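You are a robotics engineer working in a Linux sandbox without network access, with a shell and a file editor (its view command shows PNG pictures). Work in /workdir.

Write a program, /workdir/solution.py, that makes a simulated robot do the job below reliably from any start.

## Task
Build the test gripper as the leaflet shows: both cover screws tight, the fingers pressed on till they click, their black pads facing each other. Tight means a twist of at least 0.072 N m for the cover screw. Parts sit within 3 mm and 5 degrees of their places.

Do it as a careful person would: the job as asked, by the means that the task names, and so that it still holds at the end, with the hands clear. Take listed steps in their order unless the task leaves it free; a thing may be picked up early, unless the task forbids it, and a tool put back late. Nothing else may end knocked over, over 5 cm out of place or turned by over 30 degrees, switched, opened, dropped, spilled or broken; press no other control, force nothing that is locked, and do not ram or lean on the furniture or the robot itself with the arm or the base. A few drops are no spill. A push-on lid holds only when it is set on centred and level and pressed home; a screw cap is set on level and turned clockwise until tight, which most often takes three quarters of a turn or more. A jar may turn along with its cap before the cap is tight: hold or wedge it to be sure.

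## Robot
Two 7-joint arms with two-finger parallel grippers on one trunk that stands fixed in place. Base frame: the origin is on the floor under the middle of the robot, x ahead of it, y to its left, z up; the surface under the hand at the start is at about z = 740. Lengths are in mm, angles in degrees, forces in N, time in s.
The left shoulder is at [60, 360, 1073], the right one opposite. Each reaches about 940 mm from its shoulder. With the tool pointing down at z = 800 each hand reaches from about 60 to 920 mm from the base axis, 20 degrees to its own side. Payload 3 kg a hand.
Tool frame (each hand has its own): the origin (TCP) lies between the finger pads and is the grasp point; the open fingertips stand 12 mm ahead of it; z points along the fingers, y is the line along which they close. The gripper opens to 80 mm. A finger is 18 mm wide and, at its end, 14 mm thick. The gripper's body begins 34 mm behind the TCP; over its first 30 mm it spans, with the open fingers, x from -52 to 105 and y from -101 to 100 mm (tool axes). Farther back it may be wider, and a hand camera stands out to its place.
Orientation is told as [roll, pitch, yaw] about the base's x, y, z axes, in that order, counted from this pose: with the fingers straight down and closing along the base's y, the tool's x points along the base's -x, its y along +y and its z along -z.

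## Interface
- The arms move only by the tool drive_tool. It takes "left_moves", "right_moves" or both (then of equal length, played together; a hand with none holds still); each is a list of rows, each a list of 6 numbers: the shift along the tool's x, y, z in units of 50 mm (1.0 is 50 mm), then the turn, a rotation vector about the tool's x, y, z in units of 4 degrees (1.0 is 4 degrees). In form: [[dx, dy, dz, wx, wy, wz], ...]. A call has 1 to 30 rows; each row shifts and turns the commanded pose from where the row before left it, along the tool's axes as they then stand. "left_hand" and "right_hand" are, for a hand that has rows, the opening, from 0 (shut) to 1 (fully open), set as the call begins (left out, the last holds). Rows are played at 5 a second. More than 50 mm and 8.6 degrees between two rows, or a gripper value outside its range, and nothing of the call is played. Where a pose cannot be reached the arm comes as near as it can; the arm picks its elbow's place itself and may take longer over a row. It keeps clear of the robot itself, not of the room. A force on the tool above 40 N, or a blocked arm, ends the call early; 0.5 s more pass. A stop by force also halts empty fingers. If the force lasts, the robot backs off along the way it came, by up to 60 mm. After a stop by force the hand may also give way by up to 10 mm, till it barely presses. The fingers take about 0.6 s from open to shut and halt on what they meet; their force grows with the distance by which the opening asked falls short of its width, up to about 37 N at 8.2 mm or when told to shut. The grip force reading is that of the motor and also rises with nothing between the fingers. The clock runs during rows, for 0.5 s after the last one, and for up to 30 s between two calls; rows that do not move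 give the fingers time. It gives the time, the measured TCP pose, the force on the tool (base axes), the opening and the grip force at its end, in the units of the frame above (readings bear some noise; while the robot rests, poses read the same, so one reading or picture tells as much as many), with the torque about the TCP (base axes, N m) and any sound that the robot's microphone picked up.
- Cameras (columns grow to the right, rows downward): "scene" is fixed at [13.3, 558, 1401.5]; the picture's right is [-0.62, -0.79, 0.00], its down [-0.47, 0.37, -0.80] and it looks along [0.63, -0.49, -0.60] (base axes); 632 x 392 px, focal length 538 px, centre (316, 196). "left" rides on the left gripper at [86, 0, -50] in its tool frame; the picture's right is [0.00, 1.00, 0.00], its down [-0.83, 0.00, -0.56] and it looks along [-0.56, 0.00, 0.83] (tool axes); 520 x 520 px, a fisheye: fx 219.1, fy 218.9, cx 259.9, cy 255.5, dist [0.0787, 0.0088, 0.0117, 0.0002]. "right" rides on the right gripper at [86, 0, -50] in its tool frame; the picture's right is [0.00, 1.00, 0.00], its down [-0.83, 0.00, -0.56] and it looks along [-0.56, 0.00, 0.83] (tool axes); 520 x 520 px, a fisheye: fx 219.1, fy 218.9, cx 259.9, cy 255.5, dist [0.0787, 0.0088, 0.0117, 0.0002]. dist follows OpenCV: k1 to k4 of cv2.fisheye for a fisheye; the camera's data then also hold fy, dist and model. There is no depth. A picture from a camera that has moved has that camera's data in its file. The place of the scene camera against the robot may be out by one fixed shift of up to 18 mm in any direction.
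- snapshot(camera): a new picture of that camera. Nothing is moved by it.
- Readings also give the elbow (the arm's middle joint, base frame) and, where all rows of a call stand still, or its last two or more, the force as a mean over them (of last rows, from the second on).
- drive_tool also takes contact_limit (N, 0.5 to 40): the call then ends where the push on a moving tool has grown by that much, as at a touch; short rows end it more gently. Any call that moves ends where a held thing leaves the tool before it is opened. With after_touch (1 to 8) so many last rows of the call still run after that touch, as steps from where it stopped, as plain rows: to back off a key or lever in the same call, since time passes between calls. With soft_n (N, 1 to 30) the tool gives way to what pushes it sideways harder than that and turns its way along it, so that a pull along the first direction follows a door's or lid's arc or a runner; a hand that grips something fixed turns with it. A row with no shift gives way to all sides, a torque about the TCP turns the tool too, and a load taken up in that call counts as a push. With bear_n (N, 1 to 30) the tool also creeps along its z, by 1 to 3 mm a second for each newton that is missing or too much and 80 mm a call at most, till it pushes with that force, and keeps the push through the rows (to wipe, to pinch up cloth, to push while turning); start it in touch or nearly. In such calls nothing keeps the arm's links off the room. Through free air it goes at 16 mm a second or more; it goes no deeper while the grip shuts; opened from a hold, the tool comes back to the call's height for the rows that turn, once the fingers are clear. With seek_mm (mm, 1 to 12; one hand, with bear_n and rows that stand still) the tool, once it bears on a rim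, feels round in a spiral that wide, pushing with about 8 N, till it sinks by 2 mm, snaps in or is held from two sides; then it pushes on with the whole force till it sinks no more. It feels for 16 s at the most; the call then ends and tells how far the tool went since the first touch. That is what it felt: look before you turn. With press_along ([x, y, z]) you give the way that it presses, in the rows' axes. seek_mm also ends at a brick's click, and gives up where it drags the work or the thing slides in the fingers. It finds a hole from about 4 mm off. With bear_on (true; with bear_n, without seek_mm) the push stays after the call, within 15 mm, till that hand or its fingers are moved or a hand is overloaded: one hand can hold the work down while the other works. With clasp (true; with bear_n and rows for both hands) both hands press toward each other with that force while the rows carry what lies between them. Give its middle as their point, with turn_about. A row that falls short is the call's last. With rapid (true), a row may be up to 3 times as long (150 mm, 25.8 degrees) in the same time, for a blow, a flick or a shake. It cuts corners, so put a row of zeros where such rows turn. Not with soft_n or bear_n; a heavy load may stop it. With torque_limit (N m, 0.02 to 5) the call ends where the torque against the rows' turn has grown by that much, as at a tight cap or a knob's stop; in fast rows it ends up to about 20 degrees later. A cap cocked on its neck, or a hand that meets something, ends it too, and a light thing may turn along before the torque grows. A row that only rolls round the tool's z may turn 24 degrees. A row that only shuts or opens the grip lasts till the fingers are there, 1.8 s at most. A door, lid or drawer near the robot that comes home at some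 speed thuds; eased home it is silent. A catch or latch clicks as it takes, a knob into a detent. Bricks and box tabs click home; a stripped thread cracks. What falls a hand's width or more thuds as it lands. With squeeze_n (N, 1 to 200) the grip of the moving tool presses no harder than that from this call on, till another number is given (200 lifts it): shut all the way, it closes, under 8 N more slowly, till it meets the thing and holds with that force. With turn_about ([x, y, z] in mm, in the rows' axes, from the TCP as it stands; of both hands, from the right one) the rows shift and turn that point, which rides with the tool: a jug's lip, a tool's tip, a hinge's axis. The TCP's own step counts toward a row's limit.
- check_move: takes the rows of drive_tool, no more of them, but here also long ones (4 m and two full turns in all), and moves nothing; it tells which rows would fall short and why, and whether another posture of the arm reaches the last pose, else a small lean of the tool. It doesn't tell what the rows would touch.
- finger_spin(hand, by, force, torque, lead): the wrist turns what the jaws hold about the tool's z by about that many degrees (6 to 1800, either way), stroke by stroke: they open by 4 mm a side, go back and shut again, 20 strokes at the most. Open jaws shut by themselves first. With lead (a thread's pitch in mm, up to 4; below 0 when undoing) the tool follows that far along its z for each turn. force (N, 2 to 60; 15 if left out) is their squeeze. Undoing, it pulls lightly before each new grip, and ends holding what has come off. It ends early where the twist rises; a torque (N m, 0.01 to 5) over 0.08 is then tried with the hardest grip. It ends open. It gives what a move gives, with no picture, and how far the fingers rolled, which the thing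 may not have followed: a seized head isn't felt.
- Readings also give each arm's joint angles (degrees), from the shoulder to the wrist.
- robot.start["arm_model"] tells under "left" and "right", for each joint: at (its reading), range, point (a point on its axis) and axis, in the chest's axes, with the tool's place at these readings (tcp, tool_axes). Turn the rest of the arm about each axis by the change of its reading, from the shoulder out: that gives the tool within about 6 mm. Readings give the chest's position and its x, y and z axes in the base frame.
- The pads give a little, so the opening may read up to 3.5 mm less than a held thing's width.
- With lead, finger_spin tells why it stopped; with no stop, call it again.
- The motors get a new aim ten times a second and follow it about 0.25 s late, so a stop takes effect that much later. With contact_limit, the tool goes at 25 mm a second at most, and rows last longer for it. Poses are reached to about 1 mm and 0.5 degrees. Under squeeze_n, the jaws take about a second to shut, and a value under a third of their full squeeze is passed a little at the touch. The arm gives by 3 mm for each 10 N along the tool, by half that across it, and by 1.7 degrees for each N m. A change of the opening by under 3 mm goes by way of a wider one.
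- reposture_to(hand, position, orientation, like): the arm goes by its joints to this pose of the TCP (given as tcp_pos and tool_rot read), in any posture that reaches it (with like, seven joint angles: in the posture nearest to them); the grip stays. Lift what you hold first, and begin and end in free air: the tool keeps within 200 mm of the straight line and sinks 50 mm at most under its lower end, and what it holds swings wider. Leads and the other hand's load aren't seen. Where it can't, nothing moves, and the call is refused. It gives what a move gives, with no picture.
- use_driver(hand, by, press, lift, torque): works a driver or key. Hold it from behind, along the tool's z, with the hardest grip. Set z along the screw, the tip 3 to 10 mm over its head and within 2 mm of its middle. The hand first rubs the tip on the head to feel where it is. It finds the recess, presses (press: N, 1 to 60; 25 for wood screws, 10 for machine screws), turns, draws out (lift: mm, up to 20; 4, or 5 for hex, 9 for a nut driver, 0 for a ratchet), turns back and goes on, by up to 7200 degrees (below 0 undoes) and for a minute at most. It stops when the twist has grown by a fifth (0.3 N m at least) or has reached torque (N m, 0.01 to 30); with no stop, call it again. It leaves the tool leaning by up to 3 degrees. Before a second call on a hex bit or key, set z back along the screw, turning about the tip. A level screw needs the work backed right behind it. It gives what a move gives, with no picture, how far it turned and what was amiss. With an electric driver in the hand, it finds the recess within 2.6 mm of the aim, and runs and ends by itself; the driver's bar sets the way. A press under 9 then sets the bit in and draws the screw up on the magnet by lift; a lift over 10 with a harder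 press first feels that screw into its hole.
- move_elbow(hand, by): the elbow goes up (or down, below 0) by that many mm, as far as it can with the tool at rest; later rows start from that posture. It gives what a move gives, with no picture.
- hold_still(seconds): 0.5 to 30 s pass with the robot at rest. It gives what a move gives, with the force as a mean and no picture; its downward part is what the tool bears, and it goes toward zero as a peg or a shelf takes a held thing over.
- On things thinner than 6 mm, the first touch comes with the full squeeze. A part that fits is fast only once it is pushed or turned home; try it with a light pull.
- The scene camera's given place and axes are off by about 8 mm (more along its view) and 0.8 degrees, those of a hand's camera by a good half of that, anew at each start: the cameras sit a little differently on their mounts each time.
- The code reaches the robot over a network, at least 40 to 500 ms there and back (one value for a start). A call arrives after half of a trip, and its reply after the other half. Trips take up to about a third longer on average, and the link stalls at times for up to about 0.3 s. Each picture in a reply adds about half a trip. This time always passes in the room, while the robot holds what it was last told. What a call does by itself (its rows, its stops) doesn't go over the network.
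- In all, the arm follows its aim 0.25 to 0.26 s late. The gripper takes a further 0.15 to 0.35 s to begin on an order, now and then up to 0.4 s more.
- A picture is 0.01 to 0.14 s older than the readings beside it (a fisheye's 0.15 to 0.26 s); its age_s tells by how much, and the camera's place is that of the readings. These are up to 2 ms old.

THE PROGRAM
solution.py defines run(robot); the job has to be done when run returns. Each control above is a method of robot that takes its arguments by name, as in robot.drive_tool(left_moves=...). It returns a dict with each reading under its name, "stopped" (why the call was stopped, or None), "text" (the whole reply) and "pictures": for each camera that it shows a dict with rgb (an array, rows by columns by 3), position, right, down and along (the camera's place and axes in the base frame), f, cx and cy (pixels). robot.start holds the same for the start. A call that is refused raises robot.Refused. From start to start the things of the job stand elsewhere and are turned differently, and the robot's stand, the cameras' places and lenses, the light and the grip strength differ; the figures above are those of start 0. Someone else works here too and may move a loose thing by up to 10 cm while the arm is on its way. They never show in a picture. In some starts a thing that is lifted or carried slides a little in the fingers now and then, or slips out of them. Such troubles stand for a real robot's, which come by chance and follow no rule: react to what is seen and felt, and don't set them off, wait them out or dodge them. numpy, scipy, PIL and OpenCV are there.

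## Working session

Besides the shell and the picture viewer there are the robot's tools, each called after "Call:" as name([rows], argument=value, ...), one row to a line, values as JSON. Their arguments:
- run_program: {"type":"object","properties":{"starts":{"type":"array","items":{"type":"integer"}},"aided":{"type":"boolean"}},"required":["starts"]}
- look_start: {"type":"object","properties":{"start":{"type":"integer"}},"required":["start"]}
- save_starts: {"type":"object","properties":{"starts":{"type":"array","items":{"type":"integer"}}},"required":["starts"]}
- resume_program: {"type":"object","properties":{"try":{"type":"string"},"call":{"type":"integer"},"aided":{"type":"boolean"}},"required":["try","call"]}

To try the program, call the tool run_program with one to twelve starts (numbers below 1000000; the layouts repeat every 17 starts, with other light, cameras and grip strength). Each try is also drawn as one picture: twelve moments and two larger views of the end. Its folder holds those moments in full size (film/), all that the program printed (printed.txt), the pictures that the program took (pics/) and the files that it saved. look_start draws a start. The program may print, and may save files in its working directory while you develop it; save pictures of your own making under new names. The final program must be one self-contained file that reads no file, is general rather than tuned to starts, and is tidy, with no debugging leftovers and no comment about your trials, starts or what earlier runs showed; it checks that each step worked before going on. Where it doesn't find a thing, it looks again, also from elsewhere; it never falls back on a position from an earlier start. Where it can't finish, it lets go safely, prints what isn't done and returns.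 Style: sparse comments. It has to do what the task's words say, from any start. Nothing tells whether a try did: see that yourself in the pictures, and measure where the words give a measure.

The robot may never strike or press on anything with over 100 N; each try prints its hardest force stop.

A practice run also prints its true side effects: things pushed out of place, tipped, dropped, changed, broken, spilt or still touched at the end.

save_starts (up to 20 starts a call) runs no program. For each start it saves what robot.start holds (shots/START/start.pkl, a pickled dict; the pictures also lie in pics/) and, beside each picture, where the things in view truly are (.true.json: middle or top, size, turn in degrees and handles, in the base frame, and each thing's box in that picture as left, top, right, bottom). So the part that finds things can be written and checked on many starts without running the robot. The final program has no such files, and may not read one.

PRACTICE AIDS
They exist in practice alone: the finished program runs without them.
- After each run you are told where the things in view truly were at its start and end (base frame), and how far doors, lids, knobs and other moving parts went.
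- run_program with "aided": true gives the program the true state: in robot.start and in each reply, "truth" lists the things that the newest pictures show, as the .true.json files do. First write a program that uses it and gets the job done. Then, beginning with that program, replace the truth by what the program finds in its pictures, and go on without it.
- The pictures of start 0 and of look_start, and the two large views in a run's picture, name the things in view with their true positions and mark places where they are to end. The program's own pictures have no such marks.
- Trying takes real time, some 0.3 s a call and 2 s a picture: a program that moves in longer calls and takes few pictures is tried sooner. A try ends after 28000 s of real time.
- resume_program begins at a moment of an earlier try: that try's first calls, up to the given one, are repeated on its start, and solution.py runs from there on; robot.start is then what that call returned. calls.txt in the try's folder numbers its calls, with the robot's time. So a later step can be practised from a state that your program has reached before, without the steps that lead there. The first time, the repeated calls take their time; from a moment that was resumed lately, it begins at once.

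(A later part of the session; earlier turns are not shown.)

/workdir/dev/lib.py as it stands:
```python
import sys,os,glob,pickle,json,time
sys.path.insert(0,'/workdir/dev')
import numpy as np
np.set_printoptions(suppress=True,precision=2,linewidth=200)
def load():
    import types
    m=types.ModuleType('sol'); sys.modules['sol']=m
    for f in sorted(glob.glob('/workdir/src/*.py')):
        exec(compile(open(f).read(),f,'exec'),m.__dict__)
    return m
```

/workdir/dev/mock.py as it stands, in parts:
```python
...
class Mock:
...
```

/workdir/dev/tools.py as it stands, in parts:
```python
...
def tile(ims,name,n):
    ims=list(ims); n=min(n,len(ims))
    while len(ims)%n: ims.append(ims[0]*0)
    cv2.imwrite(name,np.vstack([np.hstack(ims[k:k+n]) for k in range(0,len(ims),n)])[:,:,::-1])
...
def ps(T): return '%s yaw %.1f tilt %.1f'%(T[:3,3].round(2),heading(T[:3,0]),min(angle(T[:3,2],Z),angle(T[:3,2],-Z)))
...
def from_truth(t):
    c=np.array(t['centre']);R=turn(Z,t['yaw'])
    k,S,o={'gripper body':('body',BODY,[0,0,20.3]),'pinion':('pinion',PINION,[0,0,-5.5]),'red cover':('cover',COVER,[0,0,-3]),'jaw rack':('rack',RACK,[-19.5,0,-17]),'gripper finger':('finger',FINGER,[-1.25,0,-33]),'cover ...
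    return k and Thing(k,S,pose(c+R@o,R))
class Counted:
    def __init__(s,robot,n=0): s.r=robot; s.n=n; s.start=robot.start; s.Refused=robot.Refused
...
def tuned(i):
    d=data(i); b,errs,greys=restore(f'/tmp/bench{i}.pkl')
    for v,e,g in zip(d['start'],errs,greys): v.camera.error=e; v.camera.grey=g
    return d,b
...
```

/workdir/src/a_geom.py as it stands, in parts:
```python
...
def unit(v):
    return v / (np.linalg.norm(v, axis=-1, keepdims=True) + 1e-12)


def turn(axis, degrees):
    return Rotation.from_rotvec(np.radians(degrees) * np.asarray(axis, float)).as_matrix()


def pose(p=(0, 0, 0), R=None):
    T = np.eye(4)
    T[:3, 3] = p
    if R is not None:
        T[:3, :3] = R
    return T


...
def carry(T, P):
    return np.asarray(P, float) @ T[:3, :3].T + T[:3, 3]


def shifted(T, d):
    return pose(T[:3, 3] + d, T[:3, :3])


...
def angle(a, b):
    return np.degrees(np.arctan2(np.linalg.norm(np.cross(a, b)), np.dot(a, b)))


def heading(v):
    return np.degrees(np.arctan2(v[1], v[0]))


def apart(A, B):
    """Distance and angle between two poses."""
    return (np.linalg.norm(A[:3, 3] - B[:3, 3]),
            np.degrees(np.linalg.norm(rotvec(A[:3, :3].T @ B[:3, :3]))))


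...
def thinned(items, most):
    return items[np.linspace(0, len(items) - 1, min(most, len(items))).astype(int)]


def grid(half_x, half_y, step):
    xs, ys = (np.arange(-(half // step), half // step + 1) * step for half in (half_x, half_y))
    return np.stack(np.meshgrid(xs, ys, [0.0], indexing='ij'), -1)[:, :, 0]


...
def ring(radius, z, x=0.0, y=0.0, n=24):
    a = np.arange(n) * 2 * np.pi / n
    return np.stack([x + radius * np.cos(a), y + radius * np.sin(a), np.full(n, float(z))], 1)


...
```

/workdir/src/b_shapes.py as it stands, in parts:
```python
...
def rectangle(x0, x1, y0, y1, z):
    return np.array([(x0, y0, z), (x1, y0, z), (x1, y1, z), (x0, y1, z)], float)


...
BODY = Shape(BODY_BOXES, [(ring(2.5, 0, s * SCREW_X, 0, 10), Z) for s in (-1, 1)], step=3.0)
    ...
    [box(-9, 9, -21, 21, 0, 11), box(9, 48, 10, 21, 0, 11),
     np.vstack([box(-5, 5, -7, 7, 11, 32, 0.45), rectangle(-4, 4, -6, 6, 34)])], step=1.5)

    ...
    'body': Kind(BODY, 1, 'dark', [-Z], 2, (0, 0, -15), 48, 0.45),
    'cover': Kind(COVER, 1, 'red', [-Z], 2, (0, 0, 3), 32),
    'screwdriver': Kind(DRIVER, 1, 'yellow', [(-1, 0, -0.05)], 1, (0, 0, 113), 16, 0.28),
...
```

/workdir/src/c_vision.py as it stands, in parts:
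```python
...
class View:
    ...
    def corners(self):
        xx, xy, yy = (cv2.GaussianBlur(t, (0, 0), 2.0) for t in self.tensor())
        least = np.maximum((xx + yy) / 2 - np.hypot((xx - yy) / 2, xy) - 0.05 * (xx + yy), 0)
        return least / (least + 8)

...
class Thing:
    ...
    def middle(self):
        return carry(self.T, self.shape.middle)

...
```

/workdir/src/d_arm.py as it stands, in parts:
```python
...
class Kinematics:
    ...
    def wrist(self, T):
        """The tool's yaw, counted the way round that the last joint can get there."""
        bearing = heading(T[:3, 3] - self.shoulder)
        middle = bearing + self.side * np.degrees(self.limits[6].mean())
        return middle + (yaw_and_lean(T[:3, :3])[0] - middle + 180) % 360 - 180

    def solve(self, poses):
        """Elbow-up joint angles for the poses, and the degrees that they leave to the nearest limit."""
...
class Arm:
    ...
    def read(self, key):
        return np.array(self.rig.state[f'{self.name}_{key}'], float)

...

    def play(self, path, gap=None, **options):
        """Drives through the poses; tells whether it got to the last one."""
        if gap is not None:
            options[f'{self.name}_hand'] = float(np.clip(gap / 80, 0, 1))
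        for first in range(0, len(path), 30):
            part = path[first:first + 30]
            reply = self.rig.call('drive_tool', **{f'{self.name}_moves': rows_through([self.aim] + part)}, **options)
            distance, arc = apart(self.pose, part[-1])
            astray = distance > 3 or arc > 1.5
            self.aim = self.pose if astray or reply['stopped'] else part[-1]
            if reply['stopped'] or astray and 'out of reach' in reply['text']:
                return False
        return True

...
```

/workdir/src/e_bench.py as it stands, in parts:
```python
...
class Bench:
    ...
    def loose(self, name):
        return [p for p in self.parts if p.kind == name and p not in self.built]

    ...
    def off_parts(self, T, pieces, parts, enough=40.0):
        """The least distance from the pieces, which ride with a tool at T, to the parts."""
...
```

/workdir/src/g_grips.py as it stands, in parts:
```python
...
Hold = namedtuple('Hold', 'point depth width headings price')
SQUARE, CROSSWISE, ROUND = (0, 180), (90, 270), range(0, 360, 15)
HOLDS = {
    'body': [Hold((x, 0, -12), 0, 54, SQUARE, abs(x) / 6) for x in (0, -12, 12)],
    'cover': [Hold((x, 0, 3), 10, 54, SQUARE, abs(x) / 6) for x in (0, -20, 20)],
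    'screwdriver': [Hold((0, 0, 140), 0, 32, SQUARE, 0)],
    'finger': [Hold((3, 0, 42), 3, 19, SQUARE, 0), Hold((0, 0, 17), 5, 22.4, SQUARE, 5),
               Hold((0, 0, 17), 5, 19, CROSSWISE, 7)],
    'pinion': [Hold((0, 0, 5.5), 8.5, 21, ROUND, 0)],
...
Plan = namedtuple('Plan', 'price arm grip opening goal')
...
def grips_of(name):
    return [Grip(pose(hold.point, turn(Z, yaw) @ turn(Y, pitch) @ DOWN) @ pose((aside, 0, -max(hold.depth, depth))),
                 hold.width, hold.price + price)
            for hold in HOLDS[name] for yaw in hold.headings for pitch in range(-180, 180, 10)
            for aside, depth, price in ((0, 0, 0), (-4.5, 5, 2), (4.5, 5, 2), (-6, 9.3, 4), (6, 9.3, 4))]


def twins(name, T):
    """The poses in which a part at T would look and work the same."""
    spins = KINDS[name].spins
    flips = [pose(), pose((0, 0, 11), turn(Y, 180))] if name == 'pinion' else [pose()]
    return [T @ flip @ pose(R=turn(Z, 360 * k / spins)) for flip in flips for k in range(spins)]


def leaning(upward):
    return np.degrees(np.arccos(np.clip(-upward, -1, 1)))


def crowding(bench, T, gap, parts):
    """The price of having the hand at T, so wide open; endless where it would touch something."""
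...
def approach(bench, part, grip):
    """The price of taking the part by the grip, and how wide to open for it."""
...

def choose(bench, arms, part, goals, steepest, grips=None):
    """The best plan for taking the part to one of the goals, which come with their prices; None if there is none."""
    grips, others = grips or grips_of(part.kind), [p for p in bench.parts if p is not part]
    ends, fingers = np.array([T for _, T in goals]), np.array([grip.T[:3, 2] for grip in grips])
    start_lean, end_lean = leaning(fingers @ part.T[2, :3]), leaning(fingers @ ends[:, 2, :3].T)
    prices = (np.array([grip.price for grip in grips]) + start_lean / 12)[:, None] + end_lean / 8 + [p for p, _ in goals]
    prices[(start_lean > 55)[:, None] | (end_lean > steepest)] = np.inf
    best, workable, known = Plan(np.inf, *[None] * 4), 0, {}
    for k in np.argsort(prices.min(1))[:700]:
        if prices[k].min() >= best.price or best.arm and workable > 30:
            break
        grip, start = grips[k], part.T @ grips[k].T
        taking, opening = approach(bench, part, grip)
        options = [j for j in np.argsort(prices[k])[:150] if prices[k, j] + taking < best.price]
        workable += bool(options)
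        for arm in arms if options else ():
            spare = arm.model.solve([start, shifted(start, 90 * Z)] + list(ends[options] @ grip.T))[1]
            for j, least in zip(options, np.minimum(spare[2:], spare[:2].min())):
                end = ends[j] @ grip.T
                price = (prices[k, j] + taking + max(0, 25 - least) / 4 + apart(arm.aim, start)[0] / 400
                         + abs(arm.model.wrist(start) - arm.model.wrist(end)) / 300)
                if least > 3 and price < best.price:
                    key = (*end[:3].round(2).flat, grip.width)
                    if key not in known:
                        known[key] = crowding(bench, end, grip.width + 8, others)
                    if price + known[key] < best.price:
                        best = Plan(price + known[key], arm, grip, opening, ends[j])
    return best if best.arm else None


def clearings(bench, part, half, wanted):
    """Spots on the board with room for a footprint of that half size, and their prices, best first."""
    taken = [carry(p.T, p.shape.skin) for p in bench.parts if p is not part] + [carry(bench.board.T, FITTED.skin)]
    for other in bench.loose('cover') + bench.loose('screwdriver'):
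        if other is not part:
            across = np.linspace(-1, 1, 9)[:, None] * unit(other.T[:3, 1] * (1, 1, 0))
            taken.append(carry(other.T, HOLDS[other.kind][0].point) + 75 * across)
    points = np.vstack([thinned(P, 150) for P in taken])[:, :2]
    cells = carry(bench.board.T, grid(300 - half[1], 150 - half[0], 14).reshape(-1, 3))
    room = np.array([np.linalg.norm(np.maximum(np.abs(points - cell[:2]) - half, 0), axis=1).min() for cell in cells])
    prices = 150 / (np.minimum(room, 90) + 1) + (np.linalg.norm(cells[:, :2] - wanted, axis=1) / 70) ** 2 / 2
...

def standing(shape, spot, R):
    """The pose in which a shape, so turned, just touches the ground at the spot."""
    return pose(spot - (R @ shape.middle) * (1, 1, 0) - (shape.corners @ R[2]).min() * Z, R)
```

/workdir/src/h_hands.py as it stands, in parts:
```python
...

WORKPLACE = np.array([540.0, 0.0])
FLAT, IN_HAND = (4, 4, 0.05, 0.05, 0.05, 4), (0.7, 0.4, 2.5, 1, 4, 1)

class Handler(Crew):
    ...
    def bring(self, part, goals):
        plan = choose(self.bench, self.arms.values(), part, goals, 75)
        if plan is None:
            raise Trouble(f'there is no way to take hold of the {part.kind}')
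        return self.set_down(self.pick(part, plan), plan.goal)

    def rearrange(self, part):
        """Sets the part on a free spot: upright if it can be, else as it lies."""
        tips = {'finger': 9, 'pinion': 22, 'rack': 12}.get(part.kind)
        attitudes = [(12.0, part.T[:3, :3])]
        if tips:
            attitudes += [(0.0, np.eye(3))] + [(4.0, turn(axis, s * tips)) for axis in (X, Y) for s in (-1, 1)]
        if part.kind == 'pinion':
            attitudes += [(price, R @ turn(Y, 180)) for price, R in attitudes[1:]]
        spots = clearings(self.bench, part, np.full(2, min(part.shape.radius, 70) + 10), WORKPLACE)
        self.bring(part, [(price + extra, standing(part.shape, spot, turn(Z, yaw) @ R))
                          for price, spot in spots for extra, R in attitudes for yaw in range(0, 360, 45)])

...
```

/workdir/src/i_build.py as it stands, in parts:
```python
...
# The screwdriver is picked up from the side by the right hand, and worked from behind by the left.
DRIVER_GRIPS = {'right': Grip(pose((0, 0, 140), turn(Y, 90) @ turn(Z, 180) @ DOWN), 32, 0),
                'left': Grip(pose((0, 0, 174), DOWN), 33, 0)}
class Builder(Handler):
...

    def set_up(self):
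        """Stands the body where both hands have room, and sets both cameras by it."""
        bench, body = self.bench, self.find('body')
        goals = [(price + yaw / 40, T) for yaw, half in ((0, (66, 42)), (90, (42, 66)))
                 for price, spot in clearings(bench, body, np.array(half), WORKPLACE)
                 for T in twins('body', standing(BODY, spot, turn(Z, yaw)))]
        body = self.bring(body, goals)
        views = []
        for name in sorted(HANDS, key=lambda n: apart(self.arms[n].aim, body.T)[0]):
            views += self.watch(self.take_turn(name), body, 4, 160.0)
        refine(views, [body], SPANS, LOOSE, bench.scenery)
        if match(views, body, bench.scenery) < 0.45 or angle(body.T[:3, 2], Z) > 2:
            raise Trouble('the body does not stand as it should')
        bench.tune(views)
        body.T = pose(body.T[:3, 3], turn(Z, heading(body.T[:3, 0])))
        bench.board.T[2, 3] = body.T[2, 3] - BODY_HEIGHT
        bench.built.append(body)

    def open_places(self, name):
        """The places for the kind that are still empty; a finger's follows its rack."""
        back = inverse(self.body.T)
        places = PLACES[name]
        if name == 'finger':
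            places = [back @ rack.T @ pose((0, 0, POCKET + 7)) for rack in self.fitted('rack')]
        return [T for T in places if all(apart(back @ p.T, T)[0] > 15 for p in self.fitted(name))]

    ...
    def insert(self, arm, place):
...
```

```bash
cd /workdir && grep -n "0.45)" src/b_shapes.py | head; sed -i 's/box(-5, 5, -7, 7, 11, 32, 0.45),/box(-5, 5, -7, 7, 11, 32),/; s/(0, 0, 3), 32),/(0, 0, 3), 32, 0.45),/' src/b_shapes.py && grep -n "0\.4[25])\|0.33)\|0.28)" src/b_shapes.py
cat > dev/t_plan.py <<'E'
from tools import *
from mock import Mock
def show(tag,part,plan,t0):
    if plan is None: print('   ',tag,part.middle.round(),'NO PLAN %.1fs'%(time.time()-t0)); return
    s,e=part.T@plan.grip.T,plan.goal@plan.grip.T
    if plan.price>7 or time.time()-t0>2 or V: print('   ',tag,part.middle.round(),plan.arm.name,'price %.1f grip %.0f w%.0f open %.0f lean %.0f>%.0f tilt %.0f'%(plan.price,plan.grip.price,plan.grip.width,plan.opening,leaning(s[2,2]),leaning(e[2,2]),angle(plan.goal[:3,2],Z)),'%.1fs'%(time.time()-t0))
V=os.environ.get('V')
for i in map(int,sys.argv[1:]):
    d,b=tuned(i); B=Builder.__new__(Builder); Rig.__init__(B,Mock(i)); B.bench=b; arms=list(B.arms.values())
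    b.parts=[p for p in b.parts if p.kind!='screw']
    for t in d['truth']:
        if t['name']=='cover screw':
            th=from_truth(t)
            if t['tilt']>45: th.T=pose(t['centre'],turn(Z,t['yaw'])@turn(Y,t['tilt']))@pose(-th.shape.middle)
            b.parts.append(th)
    def bring(part,goals):
        t0=time.time(); plan=choose(b,arms,part,goals,75); show('bring '+part.kind,part,plan,t0)
        if plan:
            part.T=plan.goal
            if part.kind!='screw' and min(angle(part.T[:3,2],Z),angle(part.T[:3,2],-Z))<25: part.T=standing(part.shape,part.middle*(1,1,0)+b.level*Z,turn(Z,heading(part.T[:3,0])))
        return part
    B.bring=bring
    body=b.loose('body')[0]
    goals = [(price + yaw / 40, T) for yaw, half in ((0, (66, 42)), (90, (42, 66))) for price, spot in clearings(b, body, np.array(half), WORKPLACE) for T in twins('body', standing(BODY, spot, turn(Z, yaw)))]
    print('==',i,end=' '); bring(body,goals); b.built.append(body); print('body',ps(body.T),'room %.0f'%b.off_parts(pose(),[body],b.parts[1:],200))
    for name in ['pinion','rack','rack','cover','screw','screw','screwdriver','finger','finger']:
        for k in range(3):
            part=min(b.loose(name),key=lambda p:np.linalg.norm(p.middle-body.middle)); t0=time.time()
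            if name=='screwdriver':
                plan=choose(b,[B.arms['right']],part,[(0,pose((520,-150,845),turn(Z,-90)))],95,[DRIVER_GRIPS['right']])
                if not plan or plan.price>19: show(name,part,plan,t0)
                break
            goals=[(0.0,T) for place in B.open_places(name) for T in twins(name,body.T@place)]
            plan=choose(b,arms,part,goals,85 if name=='screw' else 32); show(name,part,plan,t0)
            if plan and (plan.grip.price<7 or name=='screw'):
                part.T=plan.goal; b.built.append(part); break
            B.rearrange(part)
        else: b.parts.remove(part)
E
(python3 dev/t_plan.py 0 1 2 3 4 5 6 7 8 > /tmp/f1.txt 2>&1 &  python3 dev/t_plan.py 9 10 11 12 13 14 15 16 > /tmp/f2.txt 2>&1; wait); cat /tmp/f1.txt /tmp/f2.txt
```

```text
26:     np.vstack([box(-5, 5, -7, 7, 11, 32, 0.45), rectangle(-4, 4, -6, 6, 34)])], step=1.5)
52:    'body': Kind(BODY, 1, 'dark', [-Z], 2, (0, 0, -15), 48, 0.45),
56:    'pinion': Kind(PINION, 1, 'yellow', [-Z, -X], 24, (0, 0, 6), 10, 0.45),
52:    'body': Kind(BODY, 1, 'dark', [-Z], 2, (0, 0, -15), 48, 0.45),
53:    'cover': Kind(COVER, 1, 'red', [-Z], 2, (0, 0, 3), 32, 0.45),
54:    'screwdriver': Kind(DRIVER, 1, 'yellow', [(-1, 0, -0.05)], 1, (0, 0, 113), 16, 0.28),
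55:    'finger': Kind(FINGER, 2, 'orange', [-Z, -X, Y, -Y, (1, 0, -0.06), (-1, 0, 0.26)], 1, (0, 0, 16), 21, 0.42),
56:    'pinion': Kind(PINION, 1, 'yellow', [-Z, -X], 24, (0, 0, 6), 10, 0.45),
57:    'rack': Kind(RACK, 2, 'steel', [-Z, -X, (0, 0.84, 0.55), Y, -Y, (0.46, 0, 0.89)], 1, (12, 4, 8), 30, 0.42),
58:    'screw': Kind(SCREW, 2, 'steel', [-Z, (-1, 0, -0.15), Z], 24, (0, 0, 11), 9, 0.33),
== 0 body [600.7  -58.18 795.64] yaw 0.0 tilt 0.0 room 48
    pinion [698.  45. 756.] left price 4.7 grip 0 w21 open 37 lean 0>0 tilt 0 5.2s
    screw [536.  55. 759.] left price 3.6 grip 0 w9 open 25 lean 0>0 tilt 0 9.4s
    screw [430. -98. 759.] right price 3.5 grip 0 w9 open 25 lean 0>0 tilt 0 5.5s
== 1 body [490.01  53.45 795.48] yaw 0.0 tilt 0.0 room 36
    pinion [522. -39. 756.] right price 4.6 grip 0 w21 open 37 lean 0>0 tilt 0 7.0s
    screw [688. -87. 759.] right price 3.9 grip 0 w9 open 25 lean 0>0 tilt 0 5.4s
    screw [ 722. -229.  743.] NO PLAN 0.4s
    bring screw [ 722. -229.  743.] NO PLAN 0.5s
    screw [ 722. -229.  743.] NO PLAN 0.4s
    bring screw [ 722. -229.  743.] NO PLAN 0.6s
    screw [ 722. -229.  743.] NO PLAN 0.5s
    bring screw [ 722. -229.  743.] NO PLAN 0.6s
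    screwdriver [ 477. -298.  760.] NO PLAN 0.0s
    finger [722.   2. 773.] NO PLAN 0.4s
    bring finger [722.   2. 773.] left price 26.0 grip 11 w19 open 35 lean 50>50 tilt 0 0.9s
== 2 body [463.46  -2.53 795.44] yaw 180.0 tilt 0.0 room 75
    pinion [500. 166. 750.] NO PLAN 0.0s
    bring pinion [500. 166. 750.] left price 17.8 grip 2 w21 open 37 lean 50>18 tilt 158 1.6s
    pinion [577. -99. 755.] left price 4.5 grip 0 w21 open 37 lean 0>0 tilt 0 4.4s
    rack [ 722. -158.  762.] right price 8.2 grip 4 w10 open 26 lean 17>0 tilt 0 0.5s
    screw [663. -97. 759.] left price 3.7 grip 0 w9 open 25 lean 0>0 tilt 0 4.7s
    screw [ 534. -287.  759.] right price 3.5 grip 0 w9 open 25 lean 0>0 tilt 0 2.6s
    screwdriver [ 476. -326.  760.] NO PLAN 0.0s
    finger [754.  69. 751.] NO PLAN 0.0s
    bring finger [754.  69. 751.] left price 24.1 grip 7 w19 open 35 lean 3>3 tilt 93 0.2s
    finger [645.   1. 760.] NO PLAN 0.0s
    bring finger [645.   1. 760.] left price 23.7 grip 7 w19 open 35 lean 3>3 tilt 93 1.0s
    finger [645.   1. 760.] NO PLAN 0.0s
    bring finger [645.   1. 760.] left price 23.7 grip 7 w19 open 35 lean 3>3 tilt 93 0.9s
== 3 body [572.43 -33.93 795.5 ] yaw 0.0 tilt 0.0 room 76
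    pinion [417.  -7. 756.] left price 4.6 grip 0 w21 open 37 lean 0>0 tilt 0 4.8s
    rack [743. -36. 757.] right price 8.2 grip 4 w14 open 30 lean 0>0 tilt 0 1.7s
    screw [413. -87. 759.] right price 3.7 grip 0 w9 open 25 lean 0>0 tilt 0 5.0s
    screw [384. -16. 759.] left price 3.8 grip 0 w9 open 25 lean 0>0 tilt 0 3.2s
    screwdriver [ 455. -274.  760.] NO PLAN 0.0s
== 4     bring body [ 756. -113.  773.] right price 7.5 grip 0 w54 open 70 lean 0>0 tilt 0 0.1s
body [666.41 138.4  795.55] yaw 180.0 tilt 0.0 room 51
    pinion [686. -21. 756.] left price 4.5 grip 0 w21 open 37 lean 0>0 tilt 0 3.0s
    rack [765.   1. 766.] right price 7.1 grip 4 w14 open 30 lean 0>0 tilt 0 1.6s
    screw [830. -86. 759.] right price 12.3 grip 0 w9 open 25 lean 10>10 tilt 0 5.3s
    screw [ 794. -206.  759.] right price 3.9 grip 0 w9 open 25 lean 0>0 tilt 0 2.3s
    screwdriver [ 635. -283.  760.] NO PLAN 0.0s
    finger [862.  45. 783.] left price 12.5 grip 2 w19 open 35 lean 20>20 tilt 0 1.0s
== 5 body [666.86   7.8  795.68] yaw 180.0 tilt 0.0 room 51
    pinion [526. 115. 756.] left price 4.3 grip 0 w21 open 37 lean 0>0 tilt 0 2.6s
    rack [530. -25. 767.] left price 7.7 grip 4 w14 open 30 lean 10>10 tilt 0 1.2s
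    screw [740. -95. 759.] right price 4.0 grip 0 w9 open 25 lean 0>0 tilt 0 5.1s
    screw [ 746. -142.  749.] right price 3.9 grip 0 w9 open 25 lean 0>0 tilt 0 3.2s
== 6     bring body [692. -37. 773.] left price 10.1 grip 0 w54 open 70 lean 1>0 tilt 0 0.3s
body [727.01  48.78 795.41] yaw 180.0 tilt 0.0 room 52
    rack [842. -95. 759.] NO PLAN 2.0s
    bring rack [842. -95. 759.] right price 16.0 grip 4 w10 open 26 lean 31>40 tilt 0 2.2s
    screw [783. -58. 759.] right price 3.8 grip 0 w9 open 25 lean 0>0 tilt 0 5.4s
    screw [ 720. -142.  759.] right price 9.1 grip 0 w9 open 25 lean 10>10 tilt 0 5.2s
== 7 body [494.65 -66.06 795.58] yaw 0.0 tilt 0.0 room 40
    pinion [608.  41. 756.] left price 4.3 grip 0 w21 open 37 lean 0>0 tilt 0 3.4s
    screw [ 606. -119.  759.] right price 3.7 grip 0 w9 open 25 lean 0>0 tilt 0 6.6s
    screw [ 371. -139.  759.] left price 3.9 grip 0 w9 open 25 lean 0>0 tilt 0 3.9s
== 8 body [558.63  -9.91 795.53] yaw 0.0 tilt 0.0 room 42
    pinion [443. -85. 756.] right price 4.4 grip 0 w21 open 37 lean 0>0 tilt 0 3.8s
    screw [668. -84. 759.] right price 3.6 grip 0 w9 open 25 lean 0>0 tilt 0 5.6s
    screw [ 731. -175.  749.] right price 3.6 grip 0 w9 open 25 lean 0>0 tilt 0 3.2s
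== 9 body [556.03 -62.94 795.8 ] yaw 0.0 tilt 0.0 room 59
    pinion [388. 117. 756.] right price 4.7 grip 0 w21 open 37 lean 0>0 tilt 0 3.8s
    screw [364. -83. 759.] left price 3.6 grip 0 w9 open 25 lean 0>0 tilt 0 5.6s
    screw [ 665. -248.  749.] right price 3.7 grip 0 w9 open 25 lean 0>0 tilt 0 3.5s
    finger [577. 309. 752.] NO PLAN 0.0s
    bring finger [577. 309. 752.] left price 23.0 grip 7 w19 open 35 lean 0>0 tilt 90 1.7s
    finger [540. 105. 761.] NO PLAN 0.0s
    bring finger [540. 105. 761.] left price 22.8 grip 7 w19 open 35 lean 0>0 tilt 90 2.0s
    finger [540. 105. 761.] NO PLAN 0.0s
    bring finger [540. 105. 761.] left price 22.8 grip 7 w19 open 35 lean 0>0 tilt 90 2.0s
== 10     bring body [797. -43. 773.] right price 16.2 grip 0 w54 open 70 lean 10>10 tilt 0 2.1s
body [728.57  26.3  795.49] yaw 180.0 tilt 0.0 room 22
    pinion [836.  66. 746.] NO PLAN 5.4s
    bring pinion [836.  66. 746.] NO PLAN 5.8s
    pinion [836.  66. 746.] NO PLAN 4.2s
    bring pinion [836.  66. 746.] NO PLAN 5.7s
    pinion [836.  66. 746.] NO PLAN 4.4s
    bring pinion [836.  66. 746.] NO PLAN 5.0s
    screw [704. -48. 759.] right price 4.0 grip 0 w9 open 25 lean 0>0 tilt 0 6.7s
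    screw [674.  96. 759.] left price 6.8 grip 0 w9 open 25 lean 10>10 tilt 0 6.8s
== 11 body [540.54 117.69 795.58] yaw 0.0 tilt 0.0 room 61
    pinion [578. -97. 756.] right price 4.2 grip 0 w21 open 37 lean 0>0 tilt 0 2.3s
    rack [769. -42. 767.] right price 7.4 grip 4 w14 open 30 lean 0>0 tilt 0 0.6s
    screw [590.  11. 759.] left price 3.6 grip 0 w9 open 25 lean 0>0 tilt 0 6.8s
    screw [ 757. -112.  759.] right price 3.7 grip 0 w9 open 25 lean 0>0 tilt 0 2.3s
== 12 body [583.98   8.71 795.59] yaw 0.0 tilt 0.0 room 66
    pinion [461. 122. 756.] left price 4.3 grip 0 w21 open 37 lean 0>0 tilt 0 2.5s
    screw [ 667. -148.  759.] right price 3.5 grip 0 w9 open 25 lean 0>0 tilt 0 4.2s
    screw [ 563. -266.  759.] right price 3.4 grip 0 w9 open 25 lean 0>0 tilt 0 2.4s
== 13     bring body [675.  -1. 769.] left price 15.5 grip 0 w54 open 70 lean 13>10 tilt 0 1.5s
body [499.8  214.46 795.47] yaw 180.0 tilt 0.0 room 44
    pinion [657. 256. 749.] left price 8.6 grip 0 w21 open 37 lean 24>10 tilt 0 3.1s
    screw [556.  27. 759.] left price 3.7 grip 0 w9 open 25 lean 0>0 tilt 0 4.6s
    screw [505. -81. 759.] right price 3.7 grip 0 w9 open 25 lean 0>0 tilt 0 2.5s
    screwdriver [ 416. -194.  760.] NO PLAN 0.0s
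    finger [596. 333. 752.] NO PLAN 0.0s
    bring finger [596. 333. 752.] left price 22.2 grip 7 w19 open 35 lean 4>4 tilt 94 1.4s
    finger [545.   5. 761.] NO PLAN 0.0s
    bring finger [545.   5. 761.] left price 22.4 grip 7 w19 open 35 lean 4>4 tilt 94 1.4s
    finger [545.   5. 761.] NO PLAN 0.0s
    bring finger [545.   5. 761.] left price 22.4 grip 7 w19 open 35 lean 4>4 tilt 94 1.4s
    finger [545.   5. 761.] NO PLAN 0.0s
    bring finger [545.   5. 761.] left price 22.4 grip 7 w19 open 35 lean 4>4 tilt 94 1.4s
== 14 body [597.56 -48.23 795.46] yaw 180.0 tilt 0.0 room 44
    pinion [508. 244. 750.] left price 7.9 grip 0 w21 open 37 lean 38>0 tilt 0 3.8s
    screw [723.  -5. 759.] left price 3.6 grip 0 w9 open 25 lean 0>0 tilt 0 5.9s
    screw [764. -48. 749.] right price 3.9 grip 0 w9 open 25 lean 0>0 tilt 0 3.8s
== 15     bring body [791.  -5. 773.] right price 11.2 grip 0 w54 open 70 lean 10>10 tilt 0 0.9s
body [766.9   -8.88 795.58] yaw 0.0 tilt 0.0 room 59
    pinion [ 676. -207.  756.] right price 5.0 grip 0 w21 open 37 lean 0>0 tilt 0 2.5s
    screw [ 784. -149.  759.] right price 3.9 grip 0 w9 open 25 lean 0>0 tilt 0 4.4s
    screw [626. -56. 759.] right price 17.2 grip 2 w9 open 25 lean 10>10 tilt 0 5.4s
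    screwdriver [ 612. -211.  760.] NO PLAN 0.0s
== 16     bring body [751. -72. 772.] right price 10.6 grip 0 w54 open 70 lean 5>0 tilt 0 1.0s
body [608.65 -30.25 795.47] yaw 0.0 tilt 0.0 room 28
    pinion [778. 135. 746.] left price 4.5 grip 0 w21 open 37 lean 0>0 tilt 0 2.2s
    screw [483. -15. 759.] left price 3.5 grip 0 w9 open 25 lean 0>0 tilt 0 5.8s
```

```bash
cd /workdir && cat > /tmp/map.py <<'E'
import sys; sys.path.insert(0,'/workdir/dev')
from tools import *
ims=[]
for i in (1,4,5,6,10,13,15,16):
    d,b=tuned(i); im=np.full((420,480,3),255,np.uint8)
    px=lambda P:np.c_[(400-P[:,1])*.56,(1050-P[:,0])*.56].astype(int)
    cv2.polylines(im,[px(carry(b.board.T,rectangle(-310,310,-160,160,0)))],True,(0,0,0))
    cv2.polylines(im,[px(carry(b.leaflet.T,rectangle(-210,210,0,140,0)))],True,(0,120,0))
    for p in b.parts+[Thing('f',FITTED,b.board.T)]:
        for u,v in px(carry(p.T,p.shape.skin)): cv2.circle(im,(u,v),1,{'body':(90,90,90),'finger':(255,120,0),'pinion':(200,200,0),'screw':(0,0,255),'cover':(255,0,0)}.get(p.kind,(0,170,200)),-1)
    for s in (360,-360): cv2.circle(im,tuple(px(np.array([[60,s]]))[0].tolist()),int(720*.56),(200,200,255),1)
    cv2.putText(im,str(i),(5,20),0,.7,(0,0,0),2); ims.append(im)
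tile(ims,'/tmp/map.png',4)
E
python3 /tmp/map.py
```

```text
(no output)
```

View /tmp/map.png

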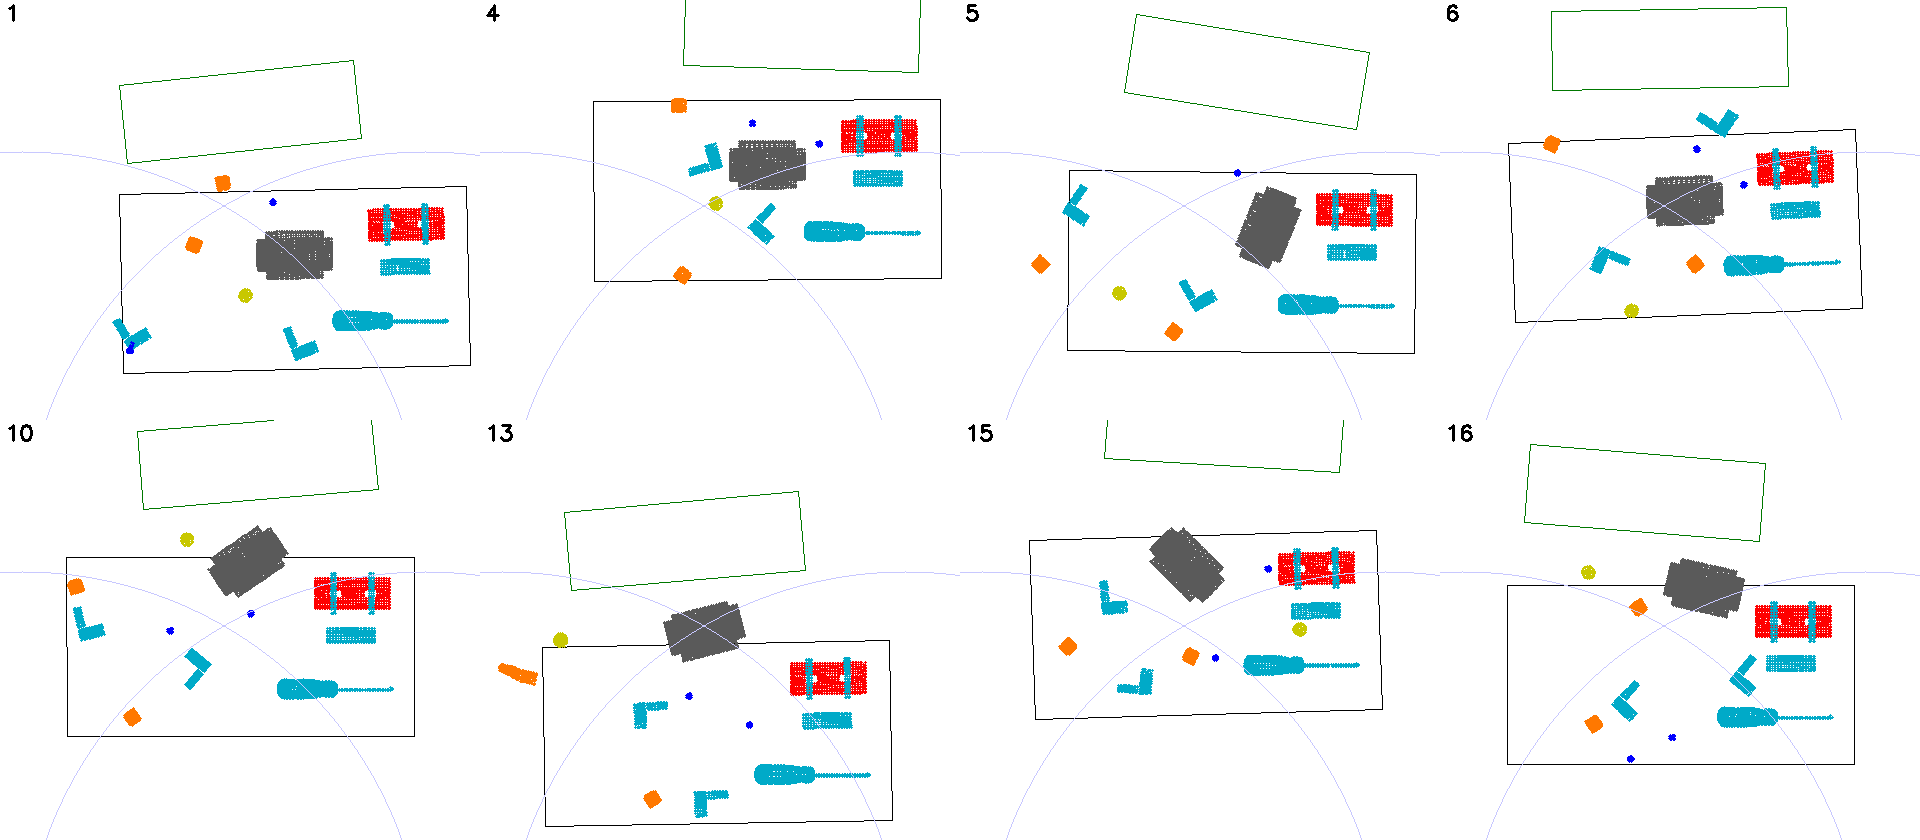

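```bash
cd /workdir && python3 - <<'E'
def sub(path, old, new, n=1):
    s=open(path).read(); assert old in s,(path,old); open(path,'w').write(s.replace(old,new) if n==0 else s.replace(old,new,n))
G='src/g_grips.py'
s=open(G).read()
a=s.index('def choose'); b=s.index('def standing')
s=s[:a]+'''def choose(bench, arms, part, goals, steepest, grips=None):
    """The best plan for taking the part to one of the goals, which come with their prices; None if there is none."""
    grips, others = grips or grips_of(part.kind), [p for p in bench.parts if p is not part]
    ends, fingers = np.array([T for _, T in goals]), np.array([grip.T[:3, 2] for grip in grips])
    start_lean, end_lean = leaning(fingers @ part.T[2, :3]), leaning(fingers @ ends[:, 2, :3].T)
    prices = (np.array([grip.price for grip in grips]) + start_lean / 10)[:, None] + end_lean / 6 + [p for p, _ in goals]
    prices[(start_lean > 55)[:, None] | (end_lean > steepest)] = np.inf

    @functools.cache
    def leaving(flat, width):
        return crowding(bench, np.reshape(flat, (4, 4)), width + 8, others)

    best, workable = Plan(np.inf, *[None] * 4), 0
    for k in np.argsort(prices.min(1))[:1200]:
        if prices[k].min() >= best.price or best.arm and workable > 24:
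            break
        grip, start = grips[k], part.T @ grips[k].T
        taking, opening = approach(bench, part, grip)
        if prices[k].min() + taking >= best.price:
            continue
        able = [(arm, strain) for arm in arms if (strain := arm.strain([start, shifted(start, 90 * Z)]).max()) < np.inf]
        workable += bool(able)
        options = {j: prices[k, j] + taking + leaving(tuple((ends[j] @ grip.T).round(3).flat), grip.width)
                   for j in np.argsort(prices[k])[:100] if able and prices[k, j] + taking < best.price}
        options = [(price, ends[j]) for j, price in options.items() if price < best.price]
        for arm, strain in able if options else ():
            for (price, end), late in zip(options, arm.strain([end @ grip.T for _, end in options])):
                price += (max(strain, late) + apart(arm.aim, start)[0] / 400
                          + abs(arm.model.wrist(start) - arm.model.wrist(end @ grip.T)) / 300)
                if price < best.price:
                    best = Plan(price, arm, grip, opening, end)
    return best if best.arm else None


def clearings(bench, arms, part, corners):
    """Spots on the board with room for a footprint with those corners, and their prices, best first."""
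    taken = [carry(p.T, p.shape.skin) for p in bench.parts if p is not part] + [carry(bench.board.T, FITTED.skin)]
    for other in bench.loose('cover') + bench.loose('screwdriver'):
        if other is not part:
            across = np.linspace(-1, 1, 9)[:, None] * unit(other.T[:3, 1] * (1, 1, 0))
            taken.append(carry(other.T, HOLDS[other.kind][0].point) + 75 * across)
    points, sides = np.vstack([thinned(P, 150) for P in taken])[:, :2], ConvexHull(corners[:, :2]).equations
    half = np.abs(corners @ bench.board.T[:3, :3]).max(0)
    cells = carry(bench.board.T, grid(310 - half[0], 162 - half[1], 7).reshape(-1, 3))
    room = np.array([((points - cell[:2]) @ sides[:, :2].T + sides[:, 2]).max(1).min() for cell in cells])
    stretch = np.max([np.linalg.norm((cells[:, None] + corners - arm.model.shoulder)[..., :2], axis=2).max(1)
                      for arm in arms], 0)
    prices = 150 / np.clip(room, 1, 70) + (np.maximum(np.abs(stretch - 620) - 40, 0) / 35) ** 2
    spots = []
    for k in np.argsort(prices):
        if room[k] > 8 and len(spots) < 3 and all(np.linalg.norm(cells[k] - spot) > 45 for _, spot in spots):
            spots.append((prices[k], cells[k]))
    return spots


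'''+s[b:]
open(G,'w').write(s)
sub(G,"Hold((0, 0, 140), 0, 32, SQUARE, 0)","Hold((0, 0, 140), 2.5, 32, SQUARE, 0)")
sub(G,"""[Hold((3, 0, 42), 3, 19, SQUARE, 0), Hold((0, 0, 17), 5, 22.4, SQUARE, 5),
               Hold((0, 0, 17), 5, 19, CROSSWISE, 7)]""","""[Hold((3, 0, 42), 3, 19, SQUARE, 0), Hold((5, 0, 54), 3, 19, SQUARE, 1.5),
               Hold((0, 0, 17), 5, 22.4, SQUARE, 7), Hold((0, 0, 17), 5, 19, CROSSWISE, 7),
               Hold((6, 0, 54), 3, 12, CROSSWISE, 7)]""")
sub('src/d_arm.py','''    def play(self''','''    def strain(self, poses):
        """How hard the poses are to take: nought if with ease, endless if not at all."""
        spare = self.model.solve(poses)[1]
        return np.where(spare > 3, np.maximum(25 - spare, 0) / 4, np.inf)

    def play(self''')
H='src/h_hands.py'
sub(H,"WORKPLACE = np.array([540.0, 0.0])\n","")
sub(H,"part, goals, 75)","part, goals, 85)")
sub(H,"[(12.0, part.T[:3, :3])]","[(30.0, part.T[:3, :3])]")
sub(H,"clearings(self.bench, part, np.full(2, min(part.shape.radius, 70) + 10), WORKPLACE)","clearings(self.bench, self.arms.values(), part, ring(min(part.shape.radius, 60) + 10, 0, n=8))")
I='src/i_build.py'
sub(I,"""        goals = [(price + yaw / 40, T) for yaw, half in ((0, (66, 42)), (90, (42, 66)))
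                 for price, spot in clearings(bench, body, np.array(half), WORKPLACE)
                 for T in twins('body', standing(BODY, spot, turn(Z, yaw)))]
        body = self.bring(body, goals)
""","""        body = self.bring(body, self.workplaces(body))
""")
sub(I,'''    def set_up(self):''','''    def workplaces(self, body):
        return [(price + abs(yaw) / 45, T) for yaw in (0, 30, -30, 60, -60, 90)
                for price, spot in clearings(self.bench, self.arms.values(), body, BODY.corners @ turn(Z, yaw).T)
                for T in twins('body', standing(BODY, spot, turn(Z, yaw)))]

    def set_up(self):''')
sub(I,"turn(Z, 180) @ DOWN), 32, 0)","turn(Z, 180) @ DOWN) @ pose((0, 0, -2.5)), 32, 0)")
sub('dev/t_plan.py',"    goals = [(price + yaw / 40, T) for yaw, half in ((0, (66, 42)), (90, (42, 66))) for price, spot in clearings(b, body, np.array(half), WORKPLACE) for T in twins('body', standing(BODY, spot, turn(Z, yaw)))]","    goals=B.workplaces(body)")
sub('dev/t_plan.py',"goals,75)","goals,85)")
sub('dev/t_plan.py',"time.time()-t0>2","time.time()-t0>3")
sub('dev/t_plan.py',"plan.price>19","plan.price>24")
E
(python3 dev/t_plan.py 0 1 2 3 4 5 6 7 8 > /tmp/f1.txt 2>&1 &  python3 dev/t_plan.py 9 10 11 12 13 14 15 16 > /tmp/f2.txt 2>&1; wait); cat /tmp/f1.txt /tmp/f2.txt
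```

```text
== 0 body [453.65 -16.38 795.64] yaw 0.0 tilt 0.0 room 29
    screw [430. -98. 759.] right price 6.4 grip 0 w9 open 25 lean 0>0 tilt 0 12.2s
    screw [536.  55. 759.] left price 3.7 grip 0 w9 open 25 lean 0>0 tilt 0 3.6s
== 1 body [462.33  38.84 795.48] yaw 30.0 tilt 0.0 room 45
    pinion [522. -39. 756.] right price 4.6 grip 0 w21 open 37 lean 0>0 tilt 0 4.4s
    screw [ 722. -229.  743.] NO PLAN 0.3s
    bring screw [ 722. -229.  743.] NO PLAN 0.5s
    screw [ 722. -229.  743.] NO PLAN 0.3s
    bring screw [ 722. -229.  743.] NO PLAN 0.4s
    screw [ 722. -229.  743.] NO PLAN 0.3s
    bring screw [ 722. -229.  743.] NO PLAN 0.5s
    screwdriver [ 477. -298.  760.] NO PLAN 0.0s
    finger [722.   2. 773.] NO PLAN 0.5s
    bring finger [722.   2. 773.] left price 29.4 grip 11 w19 open 35 lean 50>50 tilt 0 1.5s
== 2 body [457.74 -79.64 795.44] yaw 180.0 tilt 0.0 room 95
    pinion [500. 166. 750.] NO PLAN 0.0s
    bring pinion [500. 166. 750.] left price 17.7 grip 2 w21 open 37 lean 50>18 tilt 158 0.4s
    rack [ 722. -158.  762.] right price 8.5 grip 4 w10 open 26 lean 17>0 tilt 0 0.6s
    screw [663. -97. 759.] left price 3.7 grip 0 w9 open 25 lean 0>0 tilt 0 3.4s
    screwdriver [ 476. -326.  760.] NO PLAN 0.0s
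    finger [754.  69. 751.] NO PLAN 0.0s
    bring finger [754.  69. 751.] left price 41.0 grip 7 w19 open 35 lean 3>3 tilt 93 0.6s
    finger [434. 102. 760.] NO PLAN 0.0s
    bring finger [434. 102. 760.] left price 28.8 grip 11 w19 open 35 lean 53>31 tilt 9 1.9s
== 3 body [558.25   1.   795.5 ] yaw 0.0 tilt 0.0 room 52
    pinion [417.  -7. 756.] left price 4.6 grip 0 w21 open 37 lean 0>0 tilt 0 5.0s
    rack [743. -36. 757.] right price 8.2 grip 4 w14 open 30 lean 0>0 tilt 0 1.2s
    screwdriver [ 455. -274.  760.] NO PLAN 0.0s
== 4     bring body [ 756. -113.  773.] right price 19.0 grip 0 w54 open 70 lean 0>0 tilt 0 0.9s
body [610.64 109.95 795.55] yaw 120.0 tilt 0.0 room 26
    screw [830. -86. 759.] right price 7.8 grip 0 w9 open 25 lean 10>10 tilt 0 9.0s
    finger [862.  45. 783.] left price 9.8 grip 0 w19 open 35 lean 30>30 tilt 0 1.7s
== 5     bring body [ 644. -150.  773.] right price 10.6 grip 0 w54 open 70 lean 0>0 tilt 0 0.2s
body [624.99  22.18 795.68] yaw 120.0 tilt 0.0 room 36
    rack [530. -25. 767.] right price 8.3 grip 6 w10 open 26 lean 0>0 tilt 0 1.9s
    screw [740. -95. 759.] right price 3.9 grip 0 w9 open 25 lean 0>0 tilt 0 3.2s
== 6     bring body [692. -37. 773.] left price 18.9 grip 0 w54 open 70 lean 1>0 tilt 0 0.4s
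body [665.82   4.17 795.41] yaw 150.0 tilt 0.0 room 31
    rack [842. -95. 759.] right price 20.5 grip 4 w10 open 26 lean 21>30 tilt 0 1.1s
    screw [783. -58. 759.] right price 3.8 grip 0 w9 open 25 lean 0>0 tilt 0 3.9s
== 7 body [494.64 -59.06 795.58] yaw 0.0 tilt 0.0 room 38
    screw [ 606. -119.  759.] right price 3.7 grip 0 w9 open 25 lean 0>0 tilt 0 3.7s
== 8 body [537.62  -2.94 795.53] yaw 0.0 tilt 0.0 room 37
== 9 body [528.03 -63.25 795.8 ] yaw 30.0 tilt 0.0 room 40
    screw [364. -83. 759.] left price 3.6 grip 0 w9 open 25 lean 0>0 tilt 0 4.3s
    finger [577. 309. 752.] NO PLAN 0.0s
    bring finger [577. 309. 752.] left price 30.9 grip 7 w19 open 35 lean 20>61 tilt 9 1.9s
== 10     bring body [797. -43. 773.] right price 14.4 grip 0 w54 open 70 lean 0>0 tilt 0 2.3s
body [553.65 -16.06 795.49] yaw 150.0 tilt 0.0 room 17
    pinion [836.  66. 746.] left price 13.1 grip 0 w21 open 37 lean 10>10 tilt 0 4.0s
    screw [704. -48. 759.] right price 3.8 grip 0 w9 open 25 lean 0>0 tilt 0 3.5s
== 11 body [490.19  -0.75 795.58] yaw 90.0 tilt 0.0 room 40
    rack [769. -42. 767.] right price 7.1 grip 4 w14 open 30 lean 0>0 tilt 0 0.8s
    screw [590.  11. 759.] left price 3.7 grip 0 w9 open 25 lean 0>0 tilt 0 4.8s
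== 12 body [492.72  -3.52 795.59] yaw 0.0 tilt 0.0 room 68
== 13     bring body [675.  -1. 769.] right price 13.0 grip 2 w54 open 70 lean 8>0 tilt 0 1.8s
body [395.06 198.63 795.47] yaw 150.0 tilt 0.0 room 48
    pinion [657. 256. 749.] left price 11.4 grip 0 w21 open 37 lean 24>10 tilt 0 4.9s
    screw [556.  27. 759.] right price 3.9 grip 0 w9 open 25 lean 0>0 tilt 0 3.0s
    screwdriver [ 416. -194.  760.] NO PLAN 0.0s
    finger [596. 333. 752.] NO PLAN 0.0s
    bring finger [596. 333. 752.] left price 40.8 grip 7 w19 open 35 lean 4>4 tilt 94 2.2s
    finger [524.  40. 761.] NO PLAN 0.0s
    bring finger [524.  40. 761.] left price 41.0 grip 7 w19 open 35 lean 4>4 tilt 94 2.7s
    finger [524.  40. 761.] NO PLAN 0.0s
    bring finger [524.  40. 761.] left price 41.0 grip 7 w19 open 35 lean 4>4 tilt 94 2.1s
== 14     bring body [ 754. -136.  772.] right price 8.9 grip 0 w54 open 70 lean 5>0 tilt 0 0.3s
body [506.32 -75.42 795.46] yaw 180.0 tilt 0.0 room 23
    pinion [508. 244. 750.] left price 8.6 grip 0 w21 open 37 lean 38>0 tilt 0 4.2s
== 15     bring body [791.  -5. 773.] right price 32.1 grip 2 w54 open 70 lean 10>10 tilt 0 3.5s
body [688.46  37.78 795.58] yaw 150.0 tilt 0.0 room 18
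    screw [626. -56. 759.] left price 6.7 grip 0 w9 open 25 lean 0>0 tilt 0 6.1s
    screwdriver [ 612. -211.  760.] NO PLAN 0.0s
== 16     bring body [751. -72. 772.] right price 13.5 grip 0 w54 open 70 lean 5>0 tilt 0 1.0s
body [580.64 -23.28 795.47] yaw 0.0 tilt 0.0 room 27
    screw [483. -15. 759.] left price 6.9 grip 0 w9 open 25 lean 10>10 tilt 0 6.9s
```

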